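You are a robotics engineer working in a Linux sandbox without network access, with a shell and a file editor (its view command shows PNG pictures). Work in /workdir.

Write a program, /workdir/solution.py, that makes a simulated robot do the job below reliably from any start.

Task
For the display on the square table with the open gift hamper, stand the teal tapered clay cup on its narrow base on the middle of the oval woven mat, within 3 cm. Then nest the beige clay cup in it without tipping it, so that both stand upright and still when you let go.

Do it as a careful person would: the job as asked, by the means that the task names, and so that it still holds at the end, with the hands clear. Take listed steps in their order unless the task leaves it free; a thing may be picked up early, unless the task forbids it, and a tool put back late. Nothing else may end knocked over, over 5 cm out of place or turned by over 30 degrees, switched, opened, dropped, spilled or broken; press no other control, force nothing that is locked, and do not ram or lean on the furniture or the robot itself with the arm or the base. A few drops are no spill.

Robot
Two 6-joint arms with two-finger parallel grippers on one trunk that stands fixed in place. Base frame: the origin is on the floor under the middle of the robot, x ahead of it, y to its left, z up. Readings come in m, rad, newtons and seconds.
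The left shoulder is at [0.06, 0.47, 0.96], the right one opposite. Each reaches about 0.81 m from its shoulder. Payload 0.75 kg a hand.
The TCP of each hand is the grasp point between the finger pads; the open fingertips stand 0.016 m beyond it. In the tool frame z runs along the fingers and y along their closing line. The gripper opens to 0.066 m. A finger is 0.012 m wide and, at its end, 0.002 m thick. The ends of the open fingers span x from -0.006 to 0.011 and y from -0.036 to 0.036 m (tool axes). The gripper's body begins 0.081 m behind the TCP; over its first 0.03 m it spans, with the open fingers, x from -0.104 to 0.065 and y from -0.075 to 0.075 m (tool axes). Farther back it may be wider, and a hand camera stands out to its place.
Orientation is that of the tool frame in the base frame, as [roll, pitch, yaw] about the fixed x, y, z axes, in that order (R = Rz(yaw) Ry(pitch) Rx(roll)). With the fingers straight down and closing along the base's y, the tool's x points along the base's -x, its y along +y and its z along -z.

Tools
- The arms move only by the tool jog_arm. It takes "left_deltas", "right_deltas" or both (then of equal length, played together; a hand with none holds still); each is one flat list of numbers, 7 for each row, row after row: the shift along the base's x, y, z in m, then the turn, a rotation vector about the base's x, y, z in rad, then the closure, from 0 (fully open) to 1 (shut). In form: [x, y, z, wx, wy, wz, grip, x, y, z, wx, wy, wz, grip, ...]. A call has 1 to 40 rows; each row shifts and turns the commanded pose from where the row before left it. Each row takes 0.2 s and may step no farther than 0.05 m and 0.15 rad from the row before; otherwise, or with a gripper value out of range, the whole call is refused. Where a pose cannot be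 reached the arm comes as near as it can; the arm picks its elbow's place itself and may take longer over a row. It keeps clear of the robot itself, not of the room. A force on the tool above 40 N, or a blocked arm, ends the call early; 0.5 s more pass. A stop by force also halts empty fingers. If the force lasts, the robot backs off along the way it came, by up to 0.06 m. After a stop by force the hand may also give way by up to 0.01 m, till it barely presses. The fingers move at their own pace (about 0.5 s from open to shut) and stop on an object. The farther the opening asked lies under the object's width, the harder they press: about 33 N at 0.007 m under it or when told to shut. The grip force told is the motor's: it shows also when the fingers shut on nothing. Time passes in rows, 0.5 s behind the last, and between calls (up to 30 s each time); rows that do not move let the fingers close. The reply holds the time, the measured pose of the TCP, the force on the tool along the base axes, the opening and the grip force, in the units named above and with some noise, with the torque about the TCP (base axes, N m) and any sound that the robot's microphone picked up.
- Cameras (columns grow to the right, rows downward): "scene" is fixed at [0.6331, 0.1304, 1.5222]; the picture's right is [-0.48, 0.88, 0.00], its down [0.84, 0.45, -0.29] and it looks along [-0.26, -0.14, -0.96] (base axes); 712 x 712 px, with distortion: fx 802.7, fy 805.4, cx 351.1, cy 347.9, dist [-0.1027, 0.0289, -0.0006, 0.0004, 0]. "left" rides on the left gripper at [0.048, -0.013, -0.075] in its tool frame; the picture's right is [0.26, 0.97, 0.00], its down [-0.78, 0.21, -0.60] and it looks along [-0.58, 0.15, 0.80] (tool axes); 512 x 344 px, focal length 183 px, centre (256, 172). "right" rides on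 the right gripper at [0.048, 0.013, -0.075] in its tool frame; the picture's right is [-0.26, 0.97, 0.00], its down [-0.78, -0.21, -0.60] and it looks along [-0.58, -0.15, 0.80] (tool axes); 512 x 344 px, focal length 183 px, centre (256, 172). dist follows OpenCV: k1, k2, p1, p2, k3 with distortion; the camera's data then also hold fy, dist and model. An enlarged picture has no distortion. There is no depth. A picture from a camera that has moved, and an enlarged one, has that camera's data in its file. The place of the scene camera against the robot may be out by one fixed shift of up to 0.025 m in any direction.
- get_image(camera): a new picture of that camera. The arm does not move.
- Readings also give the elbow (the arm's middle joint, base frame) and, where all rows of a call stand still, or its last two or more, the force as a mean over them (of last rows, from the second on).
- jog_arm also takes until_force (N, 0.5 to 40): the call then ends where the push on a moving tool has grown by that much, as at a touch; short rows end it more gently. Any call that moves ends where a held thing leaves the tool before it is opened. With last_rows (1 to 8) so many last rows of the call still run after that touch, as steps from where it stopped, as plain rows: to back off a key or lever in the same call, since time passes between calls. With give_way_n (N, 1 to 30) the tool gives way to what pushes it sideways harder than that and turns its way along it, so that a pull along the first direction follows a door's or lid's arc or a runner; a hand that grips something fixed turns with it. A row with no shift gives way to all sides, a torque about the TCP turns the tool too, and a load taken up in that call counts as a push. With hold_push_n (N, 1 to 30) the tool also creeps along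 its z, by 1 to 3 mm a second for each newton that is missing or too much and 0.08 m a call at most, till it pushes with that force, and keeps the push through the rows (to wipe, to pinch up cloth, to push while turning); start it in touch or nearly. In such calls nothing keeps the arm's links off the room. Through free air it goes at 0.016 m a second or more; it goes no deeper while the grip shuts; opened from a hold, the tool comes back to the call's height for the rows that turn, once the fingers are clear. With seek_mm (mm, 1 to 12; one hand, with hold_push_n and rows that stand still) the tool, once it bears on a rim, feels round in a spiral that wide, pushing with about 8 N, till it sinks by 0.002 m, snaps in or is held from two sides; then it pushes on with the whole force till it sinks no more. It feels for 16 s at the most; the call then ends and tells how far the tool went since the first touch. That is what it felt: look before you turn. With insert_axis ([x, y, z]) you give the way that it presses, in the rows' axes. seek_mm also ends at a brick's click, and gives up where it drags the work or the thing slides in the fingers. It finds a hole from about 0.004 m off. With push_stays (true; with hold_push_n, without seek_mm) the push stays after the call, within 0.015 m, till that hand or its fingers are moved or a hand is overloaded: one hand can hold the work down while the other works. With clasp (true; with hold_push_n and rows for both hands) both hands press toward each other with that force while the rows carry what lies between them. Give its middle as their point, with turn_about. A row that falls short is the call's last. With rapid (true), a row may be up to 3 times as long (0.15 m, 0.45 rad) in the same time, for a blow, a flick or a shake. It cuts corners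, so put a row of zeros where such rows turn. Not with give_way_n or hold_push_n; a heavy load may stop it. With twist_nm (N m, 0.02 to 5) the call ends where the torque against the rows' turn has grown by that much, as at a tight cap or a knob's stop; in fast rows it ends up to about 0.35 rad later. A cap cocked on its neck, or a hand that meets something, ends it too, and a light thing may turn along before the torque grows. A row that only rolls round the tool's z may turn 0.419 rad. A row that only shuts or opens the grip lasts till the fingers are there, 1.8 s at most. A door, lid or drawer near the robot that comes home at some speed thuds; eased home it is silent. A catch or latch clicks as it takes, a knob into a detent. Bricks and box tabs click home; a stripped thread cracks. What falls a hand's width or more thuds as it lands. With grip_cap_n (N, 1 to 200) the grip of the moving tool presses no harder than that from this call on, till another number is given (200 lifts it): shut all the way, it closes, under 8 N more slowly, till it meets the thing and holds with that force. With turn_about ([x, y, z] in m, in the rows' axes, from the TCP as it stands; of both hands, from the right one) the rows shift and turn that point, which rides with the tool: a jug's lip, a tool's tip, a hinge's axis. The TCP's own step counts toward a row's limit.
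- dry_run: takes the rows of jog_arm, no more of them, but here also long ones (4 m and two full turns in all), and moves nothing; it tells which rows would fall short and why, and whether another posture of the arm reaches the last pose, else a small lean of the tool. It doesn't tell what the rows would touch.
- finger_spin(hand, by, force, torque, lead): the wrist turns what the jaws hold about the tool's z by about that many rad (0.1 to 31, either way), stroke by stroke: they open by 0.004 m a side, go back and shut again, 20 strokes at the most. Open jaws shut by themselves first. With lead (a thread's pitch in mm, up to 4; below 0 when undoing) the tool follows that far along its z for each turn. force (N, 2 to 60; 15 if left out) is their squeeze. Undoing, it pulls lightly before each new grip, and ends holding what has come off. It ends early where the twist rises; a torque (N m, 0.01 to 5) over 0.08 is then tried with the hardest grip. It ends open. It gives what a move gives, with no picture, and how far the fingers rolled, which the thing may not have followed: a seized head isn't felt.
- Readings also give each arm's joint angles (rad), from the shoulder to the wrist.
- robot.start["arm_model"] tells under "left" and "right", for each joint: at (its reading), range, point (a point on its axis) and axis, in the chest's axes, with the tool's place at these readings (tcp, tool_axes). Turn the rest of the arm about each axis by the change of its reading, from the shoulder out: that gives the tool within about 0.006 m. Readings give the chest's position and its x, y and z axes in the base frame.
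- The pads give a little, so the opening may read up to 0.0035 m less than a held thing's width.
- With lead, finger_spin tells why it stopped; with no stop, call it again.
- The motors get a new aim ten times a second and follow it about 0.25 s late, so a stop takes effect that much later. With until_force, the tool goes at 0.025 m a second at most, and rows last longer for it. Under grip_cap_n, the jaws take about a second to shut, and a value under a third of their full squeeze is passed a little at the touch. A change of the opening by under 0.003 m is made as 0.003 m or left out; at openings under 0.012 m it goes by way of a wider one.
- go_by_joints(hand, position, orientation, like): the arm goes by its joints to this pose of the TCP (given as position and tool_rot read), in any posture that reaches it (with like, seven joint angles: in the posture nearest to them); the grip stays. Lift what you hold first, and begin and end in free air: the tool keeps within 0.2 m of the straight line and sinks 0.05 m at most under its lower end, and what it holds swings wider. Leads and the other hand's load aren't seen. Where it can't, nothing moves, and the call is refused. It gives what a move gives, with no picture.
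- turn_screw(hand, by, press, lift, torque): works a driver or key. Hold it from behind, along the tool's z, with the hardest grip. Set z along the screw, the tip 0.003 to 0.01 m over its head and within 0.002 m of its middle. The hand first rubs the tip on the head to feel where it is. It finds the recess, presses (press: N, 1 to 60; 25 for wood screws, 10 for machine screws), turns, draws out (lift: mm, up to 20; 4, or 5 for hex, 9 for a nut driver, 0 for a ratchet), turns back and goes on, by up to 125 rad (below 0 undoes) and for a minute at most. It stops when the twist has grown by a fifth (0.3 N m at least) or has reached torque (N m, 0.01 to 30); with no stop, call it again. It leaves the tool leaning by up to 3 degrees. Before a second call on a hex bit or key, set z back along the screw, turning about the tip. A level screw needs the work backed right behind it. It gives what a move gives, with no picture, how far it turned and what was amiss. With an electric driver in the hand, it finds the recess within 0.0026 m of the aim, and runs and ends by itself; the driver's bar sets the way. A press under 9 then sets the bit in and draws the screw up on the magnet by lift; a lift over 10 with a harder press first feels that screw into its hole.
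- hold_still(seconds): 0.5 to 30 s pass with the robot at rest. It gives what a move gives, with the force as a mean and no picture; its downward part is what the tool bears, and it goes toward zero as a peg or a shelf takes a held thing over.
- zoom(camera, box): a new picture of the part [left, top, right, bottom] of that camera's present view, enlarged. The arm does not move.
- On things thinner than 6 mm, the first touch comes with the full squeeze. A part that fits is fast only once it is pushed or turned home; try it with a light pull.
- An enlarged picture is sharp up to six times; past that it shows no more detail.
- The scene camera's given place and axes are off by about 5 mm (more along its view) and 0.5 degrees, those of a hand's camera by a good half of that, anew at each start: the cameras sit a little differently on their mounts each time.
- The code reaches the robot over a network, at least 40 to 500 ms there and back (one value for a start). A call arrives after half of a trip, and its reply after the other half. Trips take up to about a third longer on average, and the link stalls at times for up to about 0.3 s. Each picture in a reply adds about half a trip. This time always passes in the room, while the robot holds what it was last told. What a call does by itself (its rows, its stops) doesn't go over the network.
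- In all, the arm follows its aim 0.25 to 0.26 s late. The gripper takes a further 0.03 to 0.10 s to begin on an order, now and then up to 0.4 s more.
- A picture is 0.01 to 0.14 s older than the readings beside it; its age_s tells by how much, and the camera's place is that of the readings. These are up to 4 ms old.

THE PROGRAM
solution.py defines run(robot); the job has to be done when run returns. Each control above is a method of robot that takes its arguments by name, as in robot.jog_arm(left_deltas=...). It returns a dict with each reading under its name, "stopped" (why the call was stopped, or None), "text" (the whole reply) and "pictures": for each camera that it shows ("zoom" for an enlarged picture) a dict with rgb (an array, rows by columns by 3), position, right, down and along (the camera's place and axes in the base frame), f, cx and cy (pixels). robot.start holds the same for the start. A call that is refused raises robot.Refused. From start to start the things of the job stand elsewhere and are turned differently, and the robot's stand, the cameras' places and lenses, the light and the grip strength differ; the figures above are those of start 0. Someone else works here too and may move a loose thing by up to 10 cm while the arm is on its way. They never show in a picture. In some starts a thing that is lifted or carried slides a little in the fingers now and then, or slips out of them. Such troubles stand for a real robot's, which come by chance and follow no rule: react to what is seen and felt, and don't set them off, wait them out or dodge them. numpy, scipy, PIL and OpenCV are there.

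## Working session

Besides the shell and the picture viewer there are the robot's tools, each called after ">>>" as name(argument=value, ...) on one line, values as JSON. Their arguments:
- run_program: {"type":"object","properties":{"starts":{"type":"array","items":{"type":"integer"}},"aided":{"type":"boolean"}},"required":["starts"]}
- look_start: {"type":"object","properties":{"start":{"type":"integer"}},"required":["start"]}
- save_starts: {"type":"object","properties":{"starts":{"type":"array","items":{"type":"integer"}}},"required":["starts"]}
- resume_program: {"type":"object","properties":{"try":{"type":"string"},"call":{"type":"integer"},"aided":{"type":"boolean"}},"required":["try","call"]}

Start 0 reads:
clock: 0.0
left_position: [0.425, 0.2264, 0.9199]
left_tool_rot: [3.137, -0.01, -3.142]
left_contact_force: [-0.5, 0.6, 0.6]
left_torque: [-0.01, 0.02, -0.04]
left_grip_width: 0.066
left_grasp_force: 0.1
left_joint angles: [0.588, 0.351, 0.0, 1.567, 0.002, 1.236, 0.586]
left_elbow: [0.1919, 0.382, 1.2211]
right_position: [0.337, -0.1089, 0.9743]
right_tool_rot: [-3.131, -0.007, -3.14]
right_contact_force: [-0.2, -0.3, -0.3]
right_torque: [-0.06, -0.01, 0.01]
right_grip_width: 0.066
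right_grasp_force: 0.0
right_joint angles: [0.916, 0.36, 0.0, 1.365, 0.0, 1.431, 0.915]
right_elbow: [0.158, -0.3422, 1.22]
chest position: [-0.0002, -0.0002, 0.96]
chest axes: [[1.0, 0.0002, 0.0], [-0.0002, 1.0, 0.0], [0.0, 0.0, 1.0]]
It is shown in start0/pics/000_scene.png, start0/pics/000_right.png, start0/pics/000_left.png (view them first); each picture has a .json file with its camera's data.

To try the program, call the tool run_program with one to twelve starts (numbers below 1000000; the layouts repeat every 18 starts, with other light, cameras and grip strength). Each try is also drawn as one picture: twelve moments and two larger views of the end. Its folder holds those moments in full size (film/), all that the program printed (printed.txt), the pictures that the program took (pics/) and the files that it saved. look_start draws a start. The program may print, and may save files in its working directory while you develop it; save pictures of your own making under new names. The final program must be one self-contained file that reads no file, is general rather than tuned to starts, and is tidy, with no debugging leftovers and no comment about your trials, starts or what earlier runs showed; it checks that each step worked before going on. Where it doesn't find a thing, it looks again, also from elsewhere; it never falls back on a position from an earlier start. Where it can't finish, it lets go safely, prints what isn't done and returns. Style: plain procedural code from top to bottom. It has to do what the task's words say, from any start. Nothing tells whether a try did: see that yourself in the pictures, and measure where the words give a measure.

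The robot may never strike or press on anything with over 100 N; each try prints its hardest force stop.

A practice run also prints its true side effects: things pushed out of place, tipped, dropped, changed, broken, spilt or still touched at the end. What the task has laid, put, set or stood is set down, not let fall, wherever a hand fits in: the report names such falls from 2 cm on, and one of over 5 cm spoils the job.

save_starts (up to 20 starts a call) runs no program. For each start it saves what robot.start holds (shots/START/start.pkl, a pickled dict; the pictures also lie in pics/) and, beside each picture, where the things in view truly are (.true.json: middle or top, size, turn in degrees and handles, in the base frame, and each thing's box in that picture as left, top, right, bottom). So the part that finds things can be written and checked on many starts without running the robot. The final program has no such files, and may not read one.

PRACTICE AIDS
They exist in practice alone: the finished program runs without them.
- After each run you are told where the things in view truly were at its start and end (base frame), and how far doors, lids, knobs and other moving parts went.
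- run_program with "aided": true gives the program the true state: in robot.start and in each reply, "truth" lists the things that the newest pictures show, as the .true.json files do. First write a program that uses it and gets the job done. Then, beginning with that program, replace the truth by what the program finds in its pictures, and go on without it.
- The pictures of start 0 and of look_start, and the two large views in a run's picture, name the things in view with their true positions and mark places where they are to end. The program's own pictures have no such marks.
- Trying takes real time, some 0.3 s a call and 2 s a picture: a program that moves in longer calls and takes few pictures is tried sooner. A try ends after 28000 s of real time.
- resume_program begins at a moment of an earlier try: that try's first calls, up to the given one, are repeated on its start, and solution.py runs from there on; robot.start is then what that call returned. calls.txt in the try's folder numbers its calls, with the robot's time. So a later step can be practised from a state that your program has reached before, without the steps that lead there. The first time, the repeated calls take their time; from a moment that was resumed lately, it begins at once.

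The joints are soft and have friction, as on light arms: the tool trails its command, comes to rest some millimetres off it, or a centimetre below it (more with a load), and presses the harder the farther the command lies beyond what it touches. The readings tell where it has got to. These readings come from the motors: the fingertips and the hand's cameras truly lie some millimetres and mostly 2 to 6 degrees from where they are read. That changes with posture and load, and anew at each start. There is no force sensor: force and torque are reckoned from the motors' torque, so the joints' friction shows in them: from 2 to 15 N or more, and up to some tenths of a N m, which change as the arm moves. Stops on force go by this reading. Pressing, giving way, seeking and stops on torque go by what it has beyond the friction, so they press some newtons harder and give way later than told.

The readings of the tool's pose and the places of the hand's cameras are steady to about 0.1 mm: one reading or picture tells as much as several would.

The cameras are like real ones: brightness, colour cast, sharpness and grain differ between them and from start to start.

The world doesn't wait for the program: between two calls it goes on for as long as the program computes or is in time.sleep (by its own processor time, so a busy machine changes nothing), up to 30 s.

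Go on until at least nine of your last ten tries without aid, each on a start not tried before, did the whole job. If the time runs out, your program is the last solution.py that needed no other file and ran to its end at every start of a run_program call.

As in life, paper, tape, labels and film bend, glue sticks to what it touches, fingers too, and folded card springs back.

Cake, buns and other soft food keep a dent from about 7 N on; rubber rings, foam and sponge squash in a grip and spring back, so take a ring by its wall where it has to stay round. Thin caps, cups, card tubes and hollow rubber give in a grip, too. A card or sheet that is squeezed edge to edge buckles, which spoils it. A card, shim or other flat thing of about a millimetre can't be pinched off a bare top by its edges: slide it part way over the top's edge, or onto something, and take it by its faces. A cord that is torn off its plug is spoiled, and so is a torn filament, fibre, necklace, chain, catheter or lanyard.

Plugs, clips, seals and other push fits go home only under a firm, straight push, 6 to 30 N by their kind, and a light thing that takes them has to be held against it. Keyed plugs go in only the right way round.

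```bash
cd /workdir; ls -laR . | head -50; cat start0/pics/*.json; nproc; python3 -c "import cv2, scipy, numpy; print(cv2.__version__, scipy.__version__, numpy.__version__)"
```

```text
.:
total 16
drwxr-xr-x  4 agent agent 4096 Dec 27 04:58 .
drwxr-xr-x 22 root  root  4096 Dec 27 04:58 ..
drwxr-xr-x  2 agent agent 4096 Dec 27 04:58 pics
drwxr-xr-x  3 agent agent 4096 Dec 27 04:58 start0

./pics:
total 8
drwxr-xr-x 2 agent agent 4096 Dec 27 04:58 .
drwxr-xr-x 4 agent agent 4096 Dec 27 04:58 ..

./start0:
total 12
drwxr-xr-x 3 agent agent 4096 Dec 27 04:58 .
drwxr-xr-x 4 agent agent 4096 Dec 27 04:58 ..
drwxr-xr-x 2 agent agent 4096 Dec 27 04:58 pics

./start0/pics:
total 1360
drwxr-xr-x 2 agent agent   4096 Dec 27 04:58 .
drwxr-xr-x 3 agent agent   4096 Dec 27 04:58 ..
-rw-r--r-- 1 agent agent    198 Jan  1  1970 000_left.json
-rw-r--r-- 1 agent agent 302935 Jan  1  1970 000_left.png
-rw-r--r-- 1 agent agent    201 Jan  1  1970 000_right.json
-rw-r--r-- 1 agent agent 306313 Jan  1  1970 000_right.png
-rw-r--r-- 1 agent agent    274 Jan  1  1970 000_scene.json
-rw-r--r-- 1 agent agent 761662 Jan  1  1970 000_scene.png
{"position": [0.3777, 0.2142, 0.9945], "right": [-0.2563, 0.9665, 0.0079], "down": [0.7811, 0.2023, 0.5908], "along": [0.5694, 0.1576, -0.8068], "f": 183.2, "cx": 256.0, "cy": 172.0, "age_s": 0.038}{"position": [0.2895, -0.0947, 1.0484], "right": [0.2544, 0.9671, -0.0115], "down": [0.7803, -0.1982, 0.5932], "along": [0.5714, -0.1599, -0.8049], "f": 183.2, "cx": 256.0, "cy": 172.0, "age_s": 0.046}{"position": [0.6331, 0.1304, 1.5222], "right": [-0.476, 0.8795, 0.0], "down": [0.8405, 0.4549, -0.2942], "along": [-0.2587, -0.14, -0.9557], "f": 802.7, "cx": 351.1, "cy": 347.9, "fy": 805.4, "dist": [-0.1027, 0.0289, -0.0006, 0.0004, 0], "model": "radial", "age_s":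 0.023}2
4.12.0 1.16.1 2.3.5
```

View /workdir/start0/pics/000_scene.png

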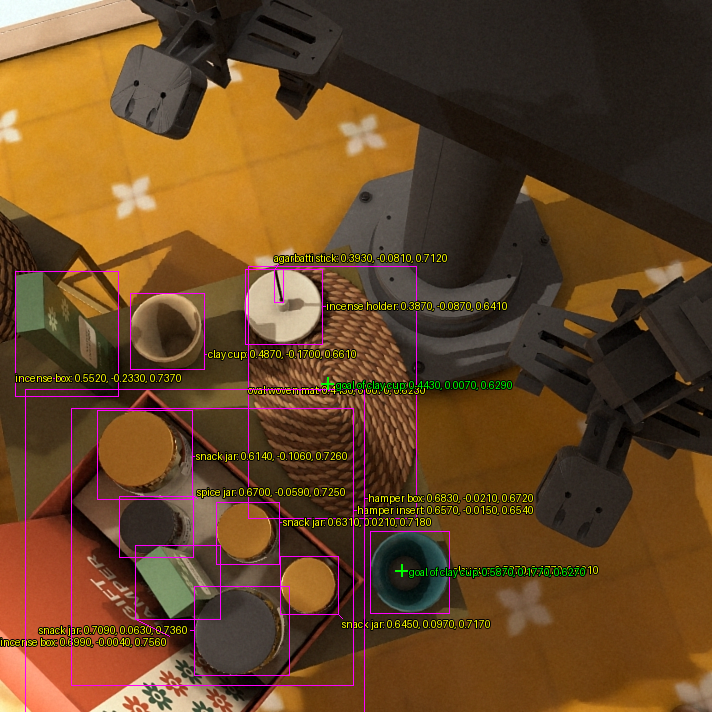

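View /workdir/start0/pics/000_right.png

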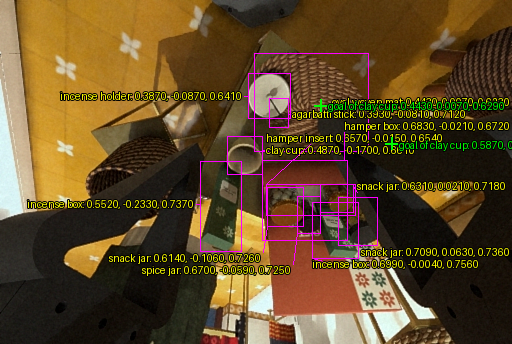

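View /workdir/start0/pics/000_left.png

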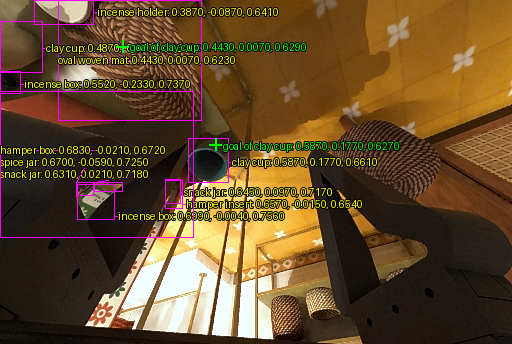

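>>> save_starts(starts=[0,1,2,3,4,5,6,7,8,9,10,11,12,13,14,15,16,17])

```text
shots/0: start.pkl, pics/000_scene.true.json, pics/000_right.true.json, pics/000_left.true.json
shots/1: start.pkl, pics/000_scene.true.json, pics/000_right.true.json, pics/000_left.true.json
shots/2: start.pkl, pics/000_scene.true.json, pics/000_right.true.json, pics/000_left.true.json
shots/3: start.pkl, pics/000_scene.true.json, pics/000_right.true.json, pics/000_left.true.json
shots/4: start.pkl, pics/000_scene.true.json, pics/000_right.true.json, pics/000_left.true.json
shots/5: start.pkl, pics/000_scene.true.json, pics/000_right.true.json, pics/000_left.true.json
shots/6: start.pkl, pics/000_scene.true.json, pics/000_right.true.json, pics/000_left.true.json
shots/7: start.pkl, pics/000_scene.true.json, pics/000_right.true.json, pics/000_left.true.json
shots/8: start.pkl, pics/000_scene.true.json, pics/000_right.true.json, pics/000_left.true.json
shots/9: start.pkl, pics/000_scene.true.json, pics/000_right.true.json, pics/000_left.true.json
shots/10: start.pkl, pics/000_scene.true.json, pics/000_right.true.json, pics/000_left.true.json
shots/11: start.pkl, pics/000_scene.true.json, pics/000_right.true.json, pics/000_left.true.json
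shots/12: start.pkl, pics/000_scene.true.json, pics/000_right.true.json, pics/000_left.true.json
shots/13: start.pkl, pics/000_scene.true.json, pics/000_right.true.json, pics/000_left.true.json
shots/14: start.pkl, pics/000_scene.true.json, pics/000_right.true.json, pics/000_left.true.json
shots/15: start.pkl, pics/000_scene.true.json, pics/000_right.true.json, pics/000_left.true.json
shots/16: start.pkl, pics/000_scene.true.json, pics/000_right.true.json, pics/000_left.true.json
shots/17: start.pkl, pics/000_scene.true.json, pics/000_right.true.json, pics/000_left.true.json
```

```bash
cd /workdir; ls -R shots/0; cat shots/0/pics/000_scene.true.json; python3 -c "
import pickle
d=pickle.load(open('shots/0/start.pkl','rb'))
for k,v in d.items():
    if k=='pictures':
        for c,p in v.items(): print(c,{a:(b.shape if a=='rgb' else b) for a,b in p.items()})
    else: print(k,repr(v))
"
```

```text
shots/0:
pics
start.pkl

shots/0/pics:
000_left.json
000_left.png
000_left.true.json
000_right.json
000_right.png
000_right.true.json
000_scene.json
000_scene.png
000_scene.true.json
{"time_s": 0.0, "things": [{"name": "clay cup", "centre": [0.587, 0.177, 0.661], "size": [0.078, 0.074, 0.082], "yaw": -135.0, "tilt": 0, "foot_top_z": [0.62, 0.702], "box": [370, 531, 449, 613]}, {"name": "oval woven mat", "centre": [0.443, 0.007, 0.623], "size": [0.308, 0.176, 0.006], "yaw": -135.0, "tilt": 0, "foot_top_z": [0.62, 0.626], "box": [248, 266, 416, 518]}, {"name": "clay cup", "centre": [0.487, -0.17, 0.661], "size": [0.078, 0.074, 0.082], "yaw": 137.0, "tilt": 0, "foot_top_z": [0.62, 0.702], "box": [130, 293, 204, 369]}, {"name": "agarbatti stick", "centre": [0.393, -0.081, 0.712], "size": [0.003, 0.003, 0.15], "yaw": -135.0, "tilt": 8, "foot_top_z": [0.637, 0.786], "box": [274, 269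, 283, 302]}, {"name": "snack jar", "centre": [0.645, 0.097, 0.717], "size": [0.054, 0.054, 0.066], "yaw": -170.0, "tilt": 0, "foot_top_z": [0.684, 0.75], "box": [280, 556, 338, 614]}, {"name": "incense box", "centre": [0.552, -0.233, 0.737], "size": [0.055, 0.026, 0.235], "yaw": -143.0, "tilt": 0, "foot_top_z": [0.62, 0.855], "box": [15, 271, 118, 396]}, {"name": "incense holder", "centre": [0.387, -0.087, 0.641], "size": [0.09, 0.09, 0.03], "yaw": -135.0, "tilt": 0, "foot_top_z": [0.626, 0.656], "box": [245, 269, 322, 344]}, {"name": "snack jar", "centre": [0.631, 0.021, 0.718], "size": [0.056, 0.056, 0.068], "yaw": -162.0, "tilt": 0, "foot_top_z": [0.684, 0.752], "box": [216, 502, 279, 564]}, {"name": "snack jar", "centre": [0.614, -0.106, 0.726], "size": [0.078, 0.078, 0.085], "yaw": -146.0, "tilt": 0, "foot_top_z": [0.684, 0.769], "box": [97, 410, 192, 499]}, {"name": "snack jar", "centre": [0.709, 0.063, 0.736], "size": [0.076, 0.076, 0.105], "yaw": -178.0, "tilt": 0, "foot_top_z": [0.684, 0.789], "box": [194, 586, 289, 675]}, {"name": "incense box", "centre": [0.699, -0.004, 0.756], "size": [0.055, 0.026, 0.145], "yaw": -115.0, "tilt": 0, "foot_top_z": [0.684, 0.829], "box": [135, 545, 220, 619]}, {"name": "spice jar", "centre": [0.67, -0.059, 0.725], "size": [0.056, 0.056, 0.082], "yaw": -154.0, "tilt": 0, "foot_top_z": [0.684, 0.766], "box": [119, 496, 193, 557]}, {"name": "hamper insert", "centre": [0.657, -0.015, 0.654], "size": [0.275, 0.132, 0.06], "yaw": -102.0, "tilt": 0, "foot_top_z": [0.624, 0.684], "box": [71, 408, 353, 685]}, {"name": "hamper box", "centre": [0.683, -0.021, 0.672], "size": [0.29, 0.2, 0.105], "yaw": -102.0, "tilt": 0, "foot_top_z": [0.62, 0.725], "box": [25, 389, 364, 723]}]}stopped None
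text 'clock: 0.0\nleft_position: [0.425, 0.2264, 0.9199]\nleft_tool_rot: [3.137, -0.01, -3.142]\nleft_contact_force: [-0.5, 0.6, 0.6]\nleft_torque: [-0.01, 0.02, -0.04]\nleft_grip_width: 0.066\nleft_grasp_force: 0.1\nleft_joint angles: [0.588, 0.351, 0.0, 1.567, 0.002, 1.236, 0.586]\nleft_elbow: [0.1919, 0.382, 1.2211]\nright_position: [0.337, -0.1089, 0.9743]\nright_tool_rot: [-3.131, -0.007, -3.14]\nright_contact_force: [-0.2, -0.3, -0.3]\nright_torque: [-0.06, -0.01, 0.01]\nright_grip_width: 0.066\nright_grasp_force: 0.0\nright_joint angles: [0.916, 0.36, 0.0, 1.365, 0.0, 1.431, 0.915]\nright_elbow: [0.158, -0.3422, 1.22]\nchest position: [-0.0002, -0.0002, 0.96]\nchest axes: [[1.0, 0.0002, 0.0], [-0.0002, 1.0, 0.0], [0.0, 0.0, 1.0]]'
clock 0.0
left_position [0.425, 0.2264, 0.9199]
left_tool_rot [3.137, -0.01, -3.142]
left_contact_force [-0.5, 0.6, 0.6]
left_torque [-0.01, 0.02, -0.04]
left_grip_width 0.066
left_grasp_force 0.1
left_joint angles [0.588, 0.351, 0.0, 1.567, 0.002, 1.236, 0.586]
left_elbow [0.1919, 0.382, 1.2211]
right_position [0.337, -0.1089, 0.9743]
right_tool_rot [-3.131, -0.007, -3.14]
right_contact_force [-0.2, -0.3, -0.3]
right_torque [-0.06, -0.01, 0.01]
right_grip_width 0.066
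right_grasp_force 0.0
right_joint angles [0.916, 0.36, 0.0, 1.365, 0.0, 1.431, 0.915]
right_elbow [0.158, -0.3422, 1.22]
chest position [-0.0002, -0.0002, 0.96]
chest axes [[1.0, 0.0002, 0.0], [-0.0002, 1.0, 0.0], [0.0, 0.0, 1.0]]
scene {'position': array([0.6331, 0.1304, 1.5222]), 'right': array([-0.476 ,  0.8795,  0.    ]), 'down': array([ 0.8405,  0.4549, -0.2942]), 'along': array([-0.2587, -0.14  , -0.9557]), 'f': 802.7, 'cx': 351.1, 'cy': 347.9, 'fy': 805.4, 'dist': array([-0.1027,  0.0289, -0.0006,  0.0004,  0.    ]), 'model': 'radial', 'age_s': 0.023, 'rgb': (712, 712, 3)}
right {'position': array([ 0.2895, -0.0947,  1.0484]), 'right': array([ 0.2544,  0.9671, -0.0115]), 'down': array([ 0.7803, -0.1982,  0.5932]), 'along': array([ 0.5714, -0.1599, -0.8049]), 'f': 183.2, 'cx': 256.0, 'cy': 172.0, 'age_s': 0.046, 'rgb': (344, 512, 3)}
left {'position': array([0.3777, 0.2142, 0.9945]), 'right': array([-0.2563,  0.9665,  0.0079]), 'down': array([0.7811, 0.2023, 0.5908]), 'along': array([ 0.5694,  0.1576, -0.8068]), 'f': 183.2, 'cx': 256.0, 'cy': 172.0, 'age_s': 0.038, 'rgb': (344, 512, 3)}
arm_model {'left': {'at': [0.58783, 0.35029, 0.0, 1.56661, 0.00157, 1.23622, 0.58608], 'range': [[-3.05433, 3.05433], [-1.81514, 1.22173], [0.0, 0.0], [0.03491, 3.10669], [-3.05433, 3.05433], [-1.8326, 2.19911], [-3.05433, 3.05433]], 'point': [[0.06, 0.47, -0.0481], [0.06, 0.47, 0.0], [0.06, 0.47, 0.0], [0.1922, 0.3819, 0.2613], [0.3488, 0.2776, 0.1935], [0.4271, 0.2254, 0.1595], [0.426, 0.2259, 0.0548]], 'axis': [[0.0, 0.0, -1.0], [0.5545, 0.8322, 0.0], [0.0, 0.0, 0.0], [0.5545, 0.8322, 0.0], [-0.7828, 0.5216, 0.3393], [0.5541, 0.8325, -0.0015], [0.0105, -0.0052, 0.9999]], 'slides': [False, False, False, False, False, False, False], 'tcp': [0.425, 0.2264, -0.0402], 'tool_axes': [[-1.0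, 0.0004, 0.0098], [0.0005, 1.0, 0.0052], [-0.0097, 0.0052, -0.9999]]}, 'right': {'at': [0.91665, 0.35884, 0.0, 1.36555, 0.00035, 1.43065, 0.91508], 'range': [[-3.05433, 3.05433], [-1.81514, 1.22173], [0.0, 0.0], [0.03491, 3.10669], [-3.05433, 3.05433], [-1.8326, 2.19911], [-3.05433, 3.05433]], 'point': [[0.06, -0.47, -0.048], [0.06, -0.47, 0.0], [0.06, -0.47, 0.0], [0.1581, -0.3421, 0.26], [0.2783, -0.1853, 0.2293], [0.3385, -0.1069, 0.214], [0.3376, -0.108, 0.1093]], 'axis': [[0.0, 0.0, 1.0], [-0.7935, 0.6085, 0.0], [0.0, 0.0, 0.0], [-0.7935, 0.6085, 0.0], [0.6013, 0.7842, -0.1531], [-0.7935, 0.6086, 0.0003], [-0.0085, -0.0105, -0.9999]], 'slides': [False, False, False, False, False, False, False], 'tcp': [0.3368, -0.109, 0.0143], 'tool_axes': [[-1.0, -0.0007, 0.0077], [-0.0008, 0.9999, -0.0105], [-0.0077, -0.0105, -0.9999]]}}
```

```bash
cd /workdir; mkdir -p dev view; cat > dev/mont.py <<'E'
import sys,cv2,numpy as np
def mont(files,cols,size=None,labels=None):
    ims=[cv2.imread(f) if isinstance(f,str) else f for f in files]
    if size: ims=[cv2.resize(i,size,interpolation=cv2.INTER_AREA) for i in ims]
    if labels:
        ims=[i.copy() for i in ims]
        for i,l in zip(ims,labels): cv2.putText(i,str(l),(5,20),0,0.6,(0,255,255),2)
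    while len(ims)%cols: ims.append(np.zeros_like(ims[0]))
    return np.vstack([np.hstack(ims[i:i+cols]) for i in range(0,len(ims),cols)])
E
python3 - <<'E'
import sys; sys.path.insert(0,'dev')
from mont import *
import json,pickle
for k in range(3):
    cv2.imwrite(f'view/s{k}.png',mont([f'shots/{i}/pics/000_scene.png' for i in range(6*k,6*k+6)],3,(600,600),range(6*k,6*k+6)))
for i in range(18):
    th={}
    d=pickle.load(open(f'shots/{i}/start.pkl','rb'))
    print('---',i,d['left_position'],d['right_position'],d['pictures']['scene']['position'],d['pictures']['scene']['along'], d['arm_model']['left']['point'][1], d['chest position'])
    for t in json.load(open(f'shots/{i}/pics/000_scene.true.json'))['things']:
        if not any(w in t['name'] for w in('jar','insert')): print('  ',t['name'],t['centre'],t['size'],t['yaw'],t['tilt'],t['foot_top_z'])
E
```

```text
--- 0 [0.425, 0.2264, 0.9199] [0.337, -0.1089, 0.9743] [0.6331 0.1304 1.5222] [-0.2587 -0.14   -0.9557] [0.06, 0.47, 0.0] [-0.0002, -0.0002, 0.96]
   clay cup [0.587, 0.177, 0.661] [0.078, 0.074, 0.082] -135.0 0 [0.62, 0.702]
   oval woven mat [0.443, 0.007, 0.623] [0.308, 0.176, 0.006] -135.0 0 [0.62, 0.626]
   clay cup [0.487, -0.17, 0.661] [0.078, 0.074, 0.082] 137.0 0 [0.62, 0.702]
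   agarbatti stick [0.393, -0.081, 0.712] [0.003, 0.003, 0.15] -135.0 8 [0.637, 0.786]
   incense box [0.552, -0.233, 0.737] [0.055, 0.026, 0.235] -143.0 0 [0.62, 0.855]
   incense holder [0.387, -0.087, 0.641] [0.09, 0.09, 0.03] -135.0 0 [0.626, 0.656]
   incense box [0.699, -0.004, 0.756] [0.055, 0.026, 0.145] -115.0 0 [0.684, 0.829]
   hamper box [0.683, -0.021, 0.672] [0.29, 0.2, 0.105] -102.0 0 [0.62, 0.725]
--- 1 [0.4158, 0.3113, 0.9897] [0.3452, -0.0777, 0.9664] [0.6662 0.1083 1.5383] [-0.3086 -0.0281 -0.9508] [0.06, 0.47, 0.0] [-0.0001, 0.0002, 0.96]
   clay cup [0.62, 0.214, 0.661] [0.078, 0.074, 0.082] -135.0 0 [0.62, 0.702]
   oval woven mat [0.476, 0.045, 0.623] [0.308, 0.176, 0.006] -135.0 0 [0.62, 0.626]
   clay cup [0.496, -0.158, 0.661] [0.078, 0.074, 0.082] -49.0 0 [0.62, 0.702]
   agarbatti stick [0.426, -0.043, 0.712] [0.003, 0.003, 0.15] -135.0 8 [0.637, 0.786]
   incense holder [0.42, -0.05, 0.641] [0.09, 0.09, 0.03] -135.0 0 [0.626, 0.656]
   incense box [0.585, -0.196, 0.737] [0.055, 0.026, 0.235] -143.0 0 [0.62, 0.855]
--- 2 [0.424, 0.2722, 0.9915] [0.2836, -0.0589, 1.0063] [0.6996 0.0198 1.5214] [-0.4099  0.0634 -0.9099] [0.06, 0.47, 0.0] [0.0001, 0.0, 0.9599]
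   clay cup [0.573, 0.22, 0.661] [0.078, 0.074, 0.082] -135.0 0 [0.62, 0.702]
   oval woven mat [0.429, 0.05, 0.623] [0.308, 0.176, 0.006] -135.0 0 [0.62, 0.626]
   clay cup [0.458, -0.145, 0.661] [0.078, 0.074, 0.082] -142.0 0 [0.62, 0.702]
   agarbatti stick [0.38, -0.037, 0.712] [0.003, 0.003, 0.15] -135.0 8 [0.637, 0.786]
   incense holder [0.373, -0.044, 0.641] [0.09, 0.09, 0.03] -135.0 0 [0.626, 0.656]
   incense box [0.538, -0.19, 0.737] [0.055, 0.026, 0.235] -143.0 0 [0.62, 0.855]
   incense box [0.686, 0.039, 0.756] [0.055, 0.026, 0.145] -115.0 0 [0.684, 0.829]
--- 3 [0.2891, -0.008, 0.9406] [0.3838, -0.4542, 0.9718] [ 0.1035 -0.1298  1.5972] [ 0.2335 -0.3852 -0.8928] [0.06, 0.47, 0.0] [-0.0001, 0.0001, 0.96]
   clay cup [0.54, -0.492, 0.661] [0.078, 0.074, 0.082] -180.0 0 [0.62, 0.702]
   oval woven mat [0.318, -0.51, 0.623] [0.308, 0.176, 0.006] 180.0 0 [0.62, 0.626]
   clay cup [0.203, -0.674, 0.661] [0.078, 0.074, 0.082] 9.0 0 [0.62, 0.702]
   agarbatti stick [0.221, -0.537, 0.712] [0.003, 0.003, 0.15] -180.0 8 [0.637, 0.786]
   incense box [0.491, -0.699, 0.756] [0.055, 0.026, 0.145] -160.0 0 [0.684, 0.829]
   incense holder [0.212, -0.537, 0.641] [0.09, 0.09, 0.03] 180.0 0 [0.626, 0.656]
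   hamper lid [0.517, -0.776, 0.763] [0.275, 0.28, 0.028] -147.0 77 [0.624, 0.903]
   hamper box [0.468, -0.7, 0.672] [0.29, 0.2, 0.105] -147.0 0 [0.62, 0.725]
   incense box [0.225, -0.757, 0.737] [0.055, 0.026, 0.235] 172.0 0 [0.62, 0.855]
--- 4 [0.3801, 0.173, 0.9313] [0.4169, -0.1722, 0.9166] [0.3452 0.1235 1.537 ] [ 0.1505 -0.1816 -0.9718] [0.06, 0.47, 0.0] [-0.0, 0.0001, 0.9602]
   clay cup [0.597, 0.158, 0.661] [0.078, 0.074, 0.082] 55.0 0 [0.62, 0.702]
   oval woven mat [0.465, -0.015, 0.623] [0.308, 0.176, 0.006] -135.0 0 [0.62, 0.626]
   clay cup [0.498, -0.202, 0.661] [0.078, 0.074, 0.082] -127.0 0 [0.62, 0.702]
   agarbatti stick [0.416, -0.103, 0.712] [0.003, 0.003, 0.15] -135.0 8 [0.637, 0.786]
   incense box [0.574, -0.256, 0.737] [0.055, 0.026, 0.235] -143.0 0 [0.62, 0.855]
   incense holder [0.409, -0.11, 0.641] [0.09, 0.09, 0.03] -135.0 0 [0.626, 0.656]
   incense box [0.722, -0.027, 0.756] [0.055, 0.026, 0.145] -115.0 0 [0.684, 0.829]
   hamper box [0.706, -0.044, 0.672] [0.29, 0.2, 0.105] -102.0 0 [0.62, 0.725]
   hamper lid [0.794, -0.063, 0.763] [0.275, 0.28, 0.028] -102.0 77 [0.624, 0.903]
   display table [0.617, -0.082, 0.31] [0.452, 0.452, 0.62] -135.0 0 [0.0, 0.62]
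--- 5 [0.3851, 0.2309, 0.9902] [0.3371, -0.1076, 1.0153] [0.6472 0.0959 1.5342] [-0.2989 -0.0792 -0.951 ] [0.06, 0.47, 0.0] [0.0, 0.0001, 0.9601]
   clay cup [0.59, 0.189, 0.661] [0.078, 0.074, 0.082] -27.0 0 [0.62, 0.702]
   oval woven mat [0.452, -0.002, 0.623] [0.308, 0.176, 0.006] -135.0 0 [0.62, 0.626]
   clay cup [0.497, -0.18, 0.661] [0.078, 0.074, 0.082] 27.0 0 [0.62, 0.702]
   agarbatti stick [0.402, -0.09, 0.712] [0.003, 0.003, 0.15] -135.0 8 [0.637, 0.786]
   incense box [0.561, -0.242, 0.737] [0.055, 0.026, 0.235] -143.0 0 [0.62, 0.855]
   incense holder [0.396, -0.096, 0.641] [0.09, 0.09, 0.03] -135.0 0 [0.626, 0.656]
--- 6 [0.3658, 0.3974, 0.995] [0.2875, 0.03, 0.9179] [0.151  0.6286 1.581 ] [ 0.2113 -0.1823 -0.9603] [0.06, 0.47, 0.0] [-0.0, -0.0001, 0.9599]
   clay cup [0.3, 0.709, 0.661] [0.078, 0.074, 0.082] -90.0 0 [0.62, 0.702]
   oval woven mat [0.318, 0.487, 0.623] [0.308, 0.176, 0.006] -90.0 0 [0.62, 0.626]
   clay cup [0.468, 0.373, 0.661] [0.078, 0.074, 0.082] 66.0 0 [0.62, 0.702]
   agarbatti stick [0.345, 0.39, 0.712] [0.003, 0.003, 0.15] -90.0 8 [0.637, 0.786]
   incense box [0.565, 0.394, 0.737] [0.055, 0.026, 0.235] -98.0 0 [0.62, 0.855]
   incense holder [0.345, 0.381, 0.641] [0.09, 0.09, 0.03] -90.0 0 [0.626, 0.656]
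   incense box [0.507, 0.66, 0.756] [0.055, 0.026, 0.145] -70.0 0 [0.684, 0.829]
   hamper lid [0.584, 0.686, 0.763] [0.275, 0.28, 0.028] -57.0 77 [0.624, 0.903]
   hamper box [0.508, 0.637, 0.672] [0.29, 0.2, 0.105] -57.0 0 [0.62, 0.725]
--- 7 [0.3754, 0.2632, 0.9592] [0.4018, -0.1134, 0.9244] [0.4828 0.2314 1.5374] [-0.1328 -0.225  -0.9653] [0.06, 0.47, 0.0] [0.0, 0.0, 0.96]
   clay cup [0.573, 0.219, 0.661] [0.078, 0.074, 0.082] -135.0 0 [0.62, 0.702]
   oval woven mat [0.428, 0.049, 0.623] [0.308, 0.176, 0.006] -135.0 0 [0.62, 0.626]
   clay cup [0.473, -0.135, 0.661] [0.078, 0.074, 0.082] 128.0 0 [0.62, 0.702]
   agarbatti stick [0.379, -0.038, 0.712] [0.003, 0.003, 0.15] -135.0 8 [0.637, 0.786]
   incense box [0.537, -0.191, 0.737] [0.055, 0.026, 0.235] -143.0 0 [0.62, 0.855]
   incense holder [0.373, -0.045, 0.641] [0.09, 0.09, 0.03] -135.0 0 [0.626, 0.656]
   incense box [0.685, 0.038, 0.756] [0.055, 0.026, 0.145] -115.0 0 [0.684, 0.829]
   hamper lid [0.758, 0.002, 0.763] [0.275, 0.28, 0.028] -102.0 77 [0.624, 0.903]
   hamper box [0.669, 0.021, 0.672] [0.29, 0.2, 0.105] -102.0 0 [0.62, 0.725]
   display table [0.58, -0.017, 0.31] [0.452, 0.452, 0.62] -135.0 0 [0.0, 0.62]
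--- 8 [0.3655, 0.2036, 0.9764] [0.4011, -0.1165, 0.9557] [ 0.6105 -0.1032  1.538 ] [-0.2445  0.1673 -0.9551] [0.06, 0.47, 0.0] [0.0001, 0.0001, 0.9602]
   clay cup [0.597, 0.167, 0.661] [0.078, 0.074, 0.082] -135.0 0 [0.62, 0.702]
   oval woven mat [0.453, -0.003, 0.623] [0.308, 0.176, 0.006] -135.0 0 [0.62, 0.626]
   clay cup [0.49, -0.189, 0.661] [0.078, 0.074, 0.082] -66.0 0 [0.62, 0.702]
   agarbatti stick [0.403, -0.09, 0.712] [0.003, 0.003, 0.15] -135.0 8 [0.637, 0.786]
   incense box [0.561, -0.243, 0.737] [0.055, 0.026, 0.235] -143.0 0 [0.62, 0.855]
   incense holder [0.397, -0.097, 0.641] [0.09, 0.09, 0.03] -135.0 0 [0.626, 0.656]
   incense box [0.709, -0.014, 0.756] [0.055, 0.026, 0.145] -115.0 0 [0.684, 0.829]
   hamper lid [0.782, -0.05, 0.763] [0.275, 0.28, 0.028] -102.0 77 [0.624, 0.903]
   hamper box [0.693, -0.031, 0.672] [0.29, 0.2, 0.105] -102.0 0 [0.62, 0.725]
--- 9 [0.4003, 0.2302, 0.9383] [0.2843, -0.0554, 0.9503] [0.5281 0.1364 1.574 ] [-0.1515 -0.1193 -0.9812] [0.06, 0.47, 0.0] [0.0, 0.0001, 0.9599]
   clay cup [0.621, 0.222, 0.661] [0.078, 0.074, 0.082] 128.0 0 [0.62, 0.702]
   oval woven mat [0.468, 0.018, 0.623] [0.308, 0.176, 0.006] -135.0 0 [0.62, 0.626]
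   clay cup [0.511, -0.187, 0.661] [0.078, 0.074, 0.082] -135.0 0 [0.62, 0.702]
   agarbatti stick [0.419, -0.069, 0.712] [0.003, 0.003, 0.15] -135.0 8 [0.637, 0.786]
   incense holder [0.412, -0.076, 0.641] [0.09, 0.09, 0.03] -135.0 0 [0.626, 0.656]
   incense box [0.577, -0.222, 0.737] [0.055, 0.026, 0.235] -143.0 0 [0.62, 0.855]
   incense box [0.724, 0.007, 0.756] [0.055, 0.026, 0.145] -115.0 0 [0.684, 0.829]
--- 10 [0.3682, 0.198, 0.981] [0.34, -0.098, 1.0126] [0.595  0.0029 1.5544] [-0.201   0.0922 -0.9752] [0.06, 0.47, 0.0] [0.0001, 0.0002, 0.9602]
   clay cup [0.599, 0.204, 0.661] [0.078, 0.074, 0.082] 128.0 0 [0.62, 0.702]
   oval woven mat [0.465, 0.015, 0.623] [0.308, 0.176, 0.006] -135.0 0 [0.62, 0.626]
   clay cup [0.511, -0.162, 0.661] [0.078, 0.074, 0.082] -29.0 0 [0.62, 0.702]
   agarbatti stick [0.415, -0.073, 0.712] [0.003, 0.003, 0.15] -135.0 8 [0.637, 0.786]
   incense box [0.573, -0.225, 0.737] [0.055, 0.026, 0.235] -143.0 0 [0.62, 0.855]
   incense holder [0.409, -0.079, 0.641] [0.09, 0.09, 0.03] -135.0 0 [0.626, 0.656]
--- 11 [0.4533, 0.2745, 0.9244] [0.3962, -0.1342, 0.9621] [0.5108 0.0426 1.5813] [-0.0995 -0.0108 -0.995 ] [0.06, 0.47, 0.0] [0.0001, 0.0001, 0.96]
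   clay cup [0.61, 0.206, 0.661] [0.078, 0.074, 0.082] 59.0 0 [0.62, 0.702]
   oval woven mat [0.465, 0.015, 0.623] [0.308, 0.176, 0.006] -135.0 0 [0.62, 0.626]
   clay cup [0.484, -0.179, 0.661] [0.078, 0.074, 0.082] 150.0 0 [0.62, 0.702]
   agarbatti stick [0.415, -0.073, 0.712] [0.003, 0.003, 0.15] -135.0 8 [0.637, 0.786]
   incense box [0.573, -0.226, 0.737] [0.055, 0.026, 0.235] -143.0 0 [0.62, 0.855]
   incense holder [0.409, -0.079, 0.641] [0.09, 0.09, 0.03] -135.0 0 [0.626, 0.656]
   incense box [0.721, 0.004, 0.756] [0.055, 0.026, 0.145] -115.0 0 [0.684, 0.829]
   hamper lid [0.794, -0.032, 0.763] [0.275, 0.28, 0.028] -102.0 77 [0.624, 0.903]
--- 12 [0.396, 0.2421, 1.0165] [0.3935, -0.1422, 0.9729] [0.4066 0.0661 1.5684] [-0.002  -0.0704 -0.9975] [0.06, 0.47, 0.0] [0.0001, 0.0001, 0.9598]
   clay cup [0.571, 0.192, 0.661] [0.078, 0.074, 0.082] -135.0 0 [0.62, 0.702]
   oval woven mat [0.427, 0.023, 0.623] [0.308, 0.176, 0.006] -135.0 0 [0.62, 0.626]
   clay cup [0.453, -0.169, 0.661] [0.078, 0.074, 0.082] -130.0 0 [0.62, 0.702]
   agarbatti stick [0.378, -0.065, 0.712] [0.003, 0.003, 0.15] -135.0 8 [0.637, 0.786]
   incense box [0.536, -0.218, 0.737] [0.055, 0.026, 0.235] -143.0 0 [0.62, 0.855]
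   incense holder [0.371, -0.071, 0.641] [0.09, 0.09, 0.03] -135.0 0 [0.626, 0.656]
   incense box [0.683, 0.012, 0.756] [0.055, 0.026, 0.145] -115.0 0 [0.684, 0.829]
   hamper lid [0.756, -0.024, 0.763] [0.275, 0.28, 0.028] -102.0 77 [0.624, 0.903]
   hamper box [0.668, -0.006, 0.672] [0.29, 0.2, 0.105] -102.0 0 [0.62, 0.725]
--- 13 [0.4356, 0.3051, 0.9449] [0.3979, -0.1265, 0.9198] [0.1879 0.1819 1.5268] [ 0.2844 -0.1814 -0.9414] [0.06, 0.47, 0.0] [-0.0001, -0.0001, 0.9602]
   clay cup [0.579, 0.226, 0.661] [0.078, 0.074, 0.082] -135.0 0 [0.62, 0.702]
   oval woven mat [0.435, 0.056, 0.623] [0.308, 0.176, 0.006] -135.0 0 [0.62, 0.626]
   clay cup [0.45, -0.146, 0.661] [0.078, 0.074, 0.082] 124.0 0 [0.62, 0.702]
   agarbatti stick [0.385, -0.032, 0.712] [0.003, 0.003, 0.15] -135.0 8 [0.637, 0.786]
   incense box [0.544, -0.185, 0.737] [0.055, 0.026, 0.235] -143.0 0 [0.62, 0.855]
   incense holder [0.379, -0.038, 0.641] [0.09, 0.09, 0.03] -135.0 0 [0.626, 0.656]
   incense box [0.691, 0.045, 0.756] [0.055, 0.026, 0.145] -115.0 0 [0.684, 0.829]
   hamper lid [0.764, 0.009, 0.763] [0.275, 0.28, 0.028] -102.0 77 [0.624, 0.903]
   hamper box [0.675, 0.028, 0.672] [0.29, 0.2, 0.105] -102.0 0 [0.62, 0.725]
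   display table [0.586, -0.011, 0.31] [0.452, 0.452, 0.62] -135.0 0 [0.0, 0.62]
--- 14 [0.4319, 0.292, 0.9144] [0.3398, -0.0994, 0.9735] [ 0.5749 -0.1322  1.5449] [-0.2169  0.2373 -0.9469] [0.06, 0.47, 0.0] [0.0, 0.0, 0.9599]
   clay cup [0.576, 0.223, 0.661] [0.078, 0.074, 0.082] 54.0 0 [0.62, 0.702]
   oval woven mat [0.426, 0.024, 0.623] [0.308, 0.176, 0.006] -135.0 0 [0.62, 0.626]
   clay cup [0.462, -0.148, 0.661] [0.078, 0.074, 0.082] -45.0 0 [0.62, 0.702]
   agarbatti stick [0.376, -0.064, 0.712] [0.003, 0.003, 0.15] -135.0 8 [0.637, 0.786]
   incense box [0.535, -0.216, 0.737] [0.055, 0.026, 0.235] -143.0 0 [0.62, 0.855]
   incense holder [0.37, -0.07, 0.641] [0.09, 0.09, 0.03] -135.0 0 [0.626, 0.656]
   incense box [0.682, 0.013, 0.756] [0.055, 0.026, 0.145] -115.0 0 [0.684, 0.829]
--- 15 [0.3732, 0.1897, 1.0023] [0.3907, -0.1478, 0.9422] [ 0.1534 -0.1088  1.5129] [ 0.3363  0.2148 -0.9169] [0.06, 0.47, 0.0] [-0.0, 0.0001, 0.9599]
   clay cup [0.555, 0.197, 0.661] [0.078, 0.074, 0.082] 34.0 0 [0.62, 0.702]
   oval woven mat [0.431, 0.019, 0.623] [0.308, 0.176, 0.006] -135.0 0 [0.62, 0.626]
   clay cup [0.461, -0.17, 0.661] [0.078, 0.074, 0.082] 94.0 0 [0.62, 0.702]
   agarbatti stick [0.381, -0.069, 0.712] [0.003, 0.003, 0.15] -135.0 8 [0.637, 0.786]
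   incense box [0.54, -0.221, 0.737] [0.055, 0.026, 0.235] -143.0 0 [0.62, 0.855]
   incense holder [0.375, -0.075, 0.641] [0.09, 0.09, 0.03] -135.0 0 [0.626, 0.656]
   incense box [0.687, 0.008, 0.756] [0.055, 0.026, 0.145] -115.0 0 [0.684, 0.829]
   hamper lid [0.76, -0.028, 0.763] [0.275, 0.28, 0.028] -102.0 77 [0.624, 0.903]
   hamper box [0.671, -0.009, 0.672] [0.29, 0.2, 0.105] -102.0 0 [0.62, 0.725]
--- 16 [0.3732, 0.1892, 0.9786] [0.3414, -0.0925, 0.9753] [0.6019 0.0731 1.5601] [-0.1799 -0.0619 -0.9817] [0.06, 0.47, 0.0] [-0.0001, 0.0001, 0.96]
   clay cup [0.621, 0.197, 0.661] [0.078, 0.074, 0.082] -135.0 0 [0.62, 0.702]
   oval woven mat [0.477, 0.027, 0.623] [0.308, 0.176, 0.006] -135.0 0 [0.62, 0.626]
   clay cup [0.491, -0.177, 0.661] [0.078, 0.074, 0.082] -49.0 0 [0.62, 0.702]
   agarbatti stick [0.427, -0.061, 0.712] [0.003, 0.003, 0.15] -135.0 8 [0.637, 0.786]
   incense holder [0.421, -0.067, 0.641] [0.09, 0.09, 0.03] -135.0 0 [0.626, 0.656]
   incense box [0.585, -0.214, 0.737] [0.055, 0.026, 0.235] -143.0 0 [0.62, 0.855]
--- 17 [0.4034, 0.2701, 0.9498] [0.4062, -0.0986, 0.9373] [ 0.6363 -0.1025  1.5346] [-0.2353  0.1996 -0.9512] [0.06, 0.47, 0.0] [-0.0001, -0.0001, 0.9599]
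   clay cup [0.625, 0.205, 0.661] [0.078, 0.074, 0.082] 30.0 0 [0.62, 0.702]
   oval woven mat [0.496, 0.024, 0.623] [0.308, 0.176, 0.006] -135.0 0 [0.62, 0.626]
   clay cup [0.528, -0.16, 0.661] [0.078, 0.074, 0.082] 33.0 0 [0.62, 0.702]
   agarbatti stick [0.447, -0.064, 0.712] [0.003, 0.003, 0.15] -135.0 8 [0.637, 0.786]
   incense box [0.605, -0.216, 0.737] [0.055, 0.026, 0.235] -143.0 0 [0.62, 0.855]
   incense holder [0.441, -0.07, 0.641] [0.09, 0.09, 0.03] -135.0 0 [0.626, 0.656]
   incense box [0.753, 0.013, 0.756] [0.055, 0.026, 0.145] -115.0 0 [0.684, 0.829]
   hamper box [0.737, -0.004, 0.672] [0.29, 0.2, 0.105] -102.0 0 [0.62, 0.725]
```

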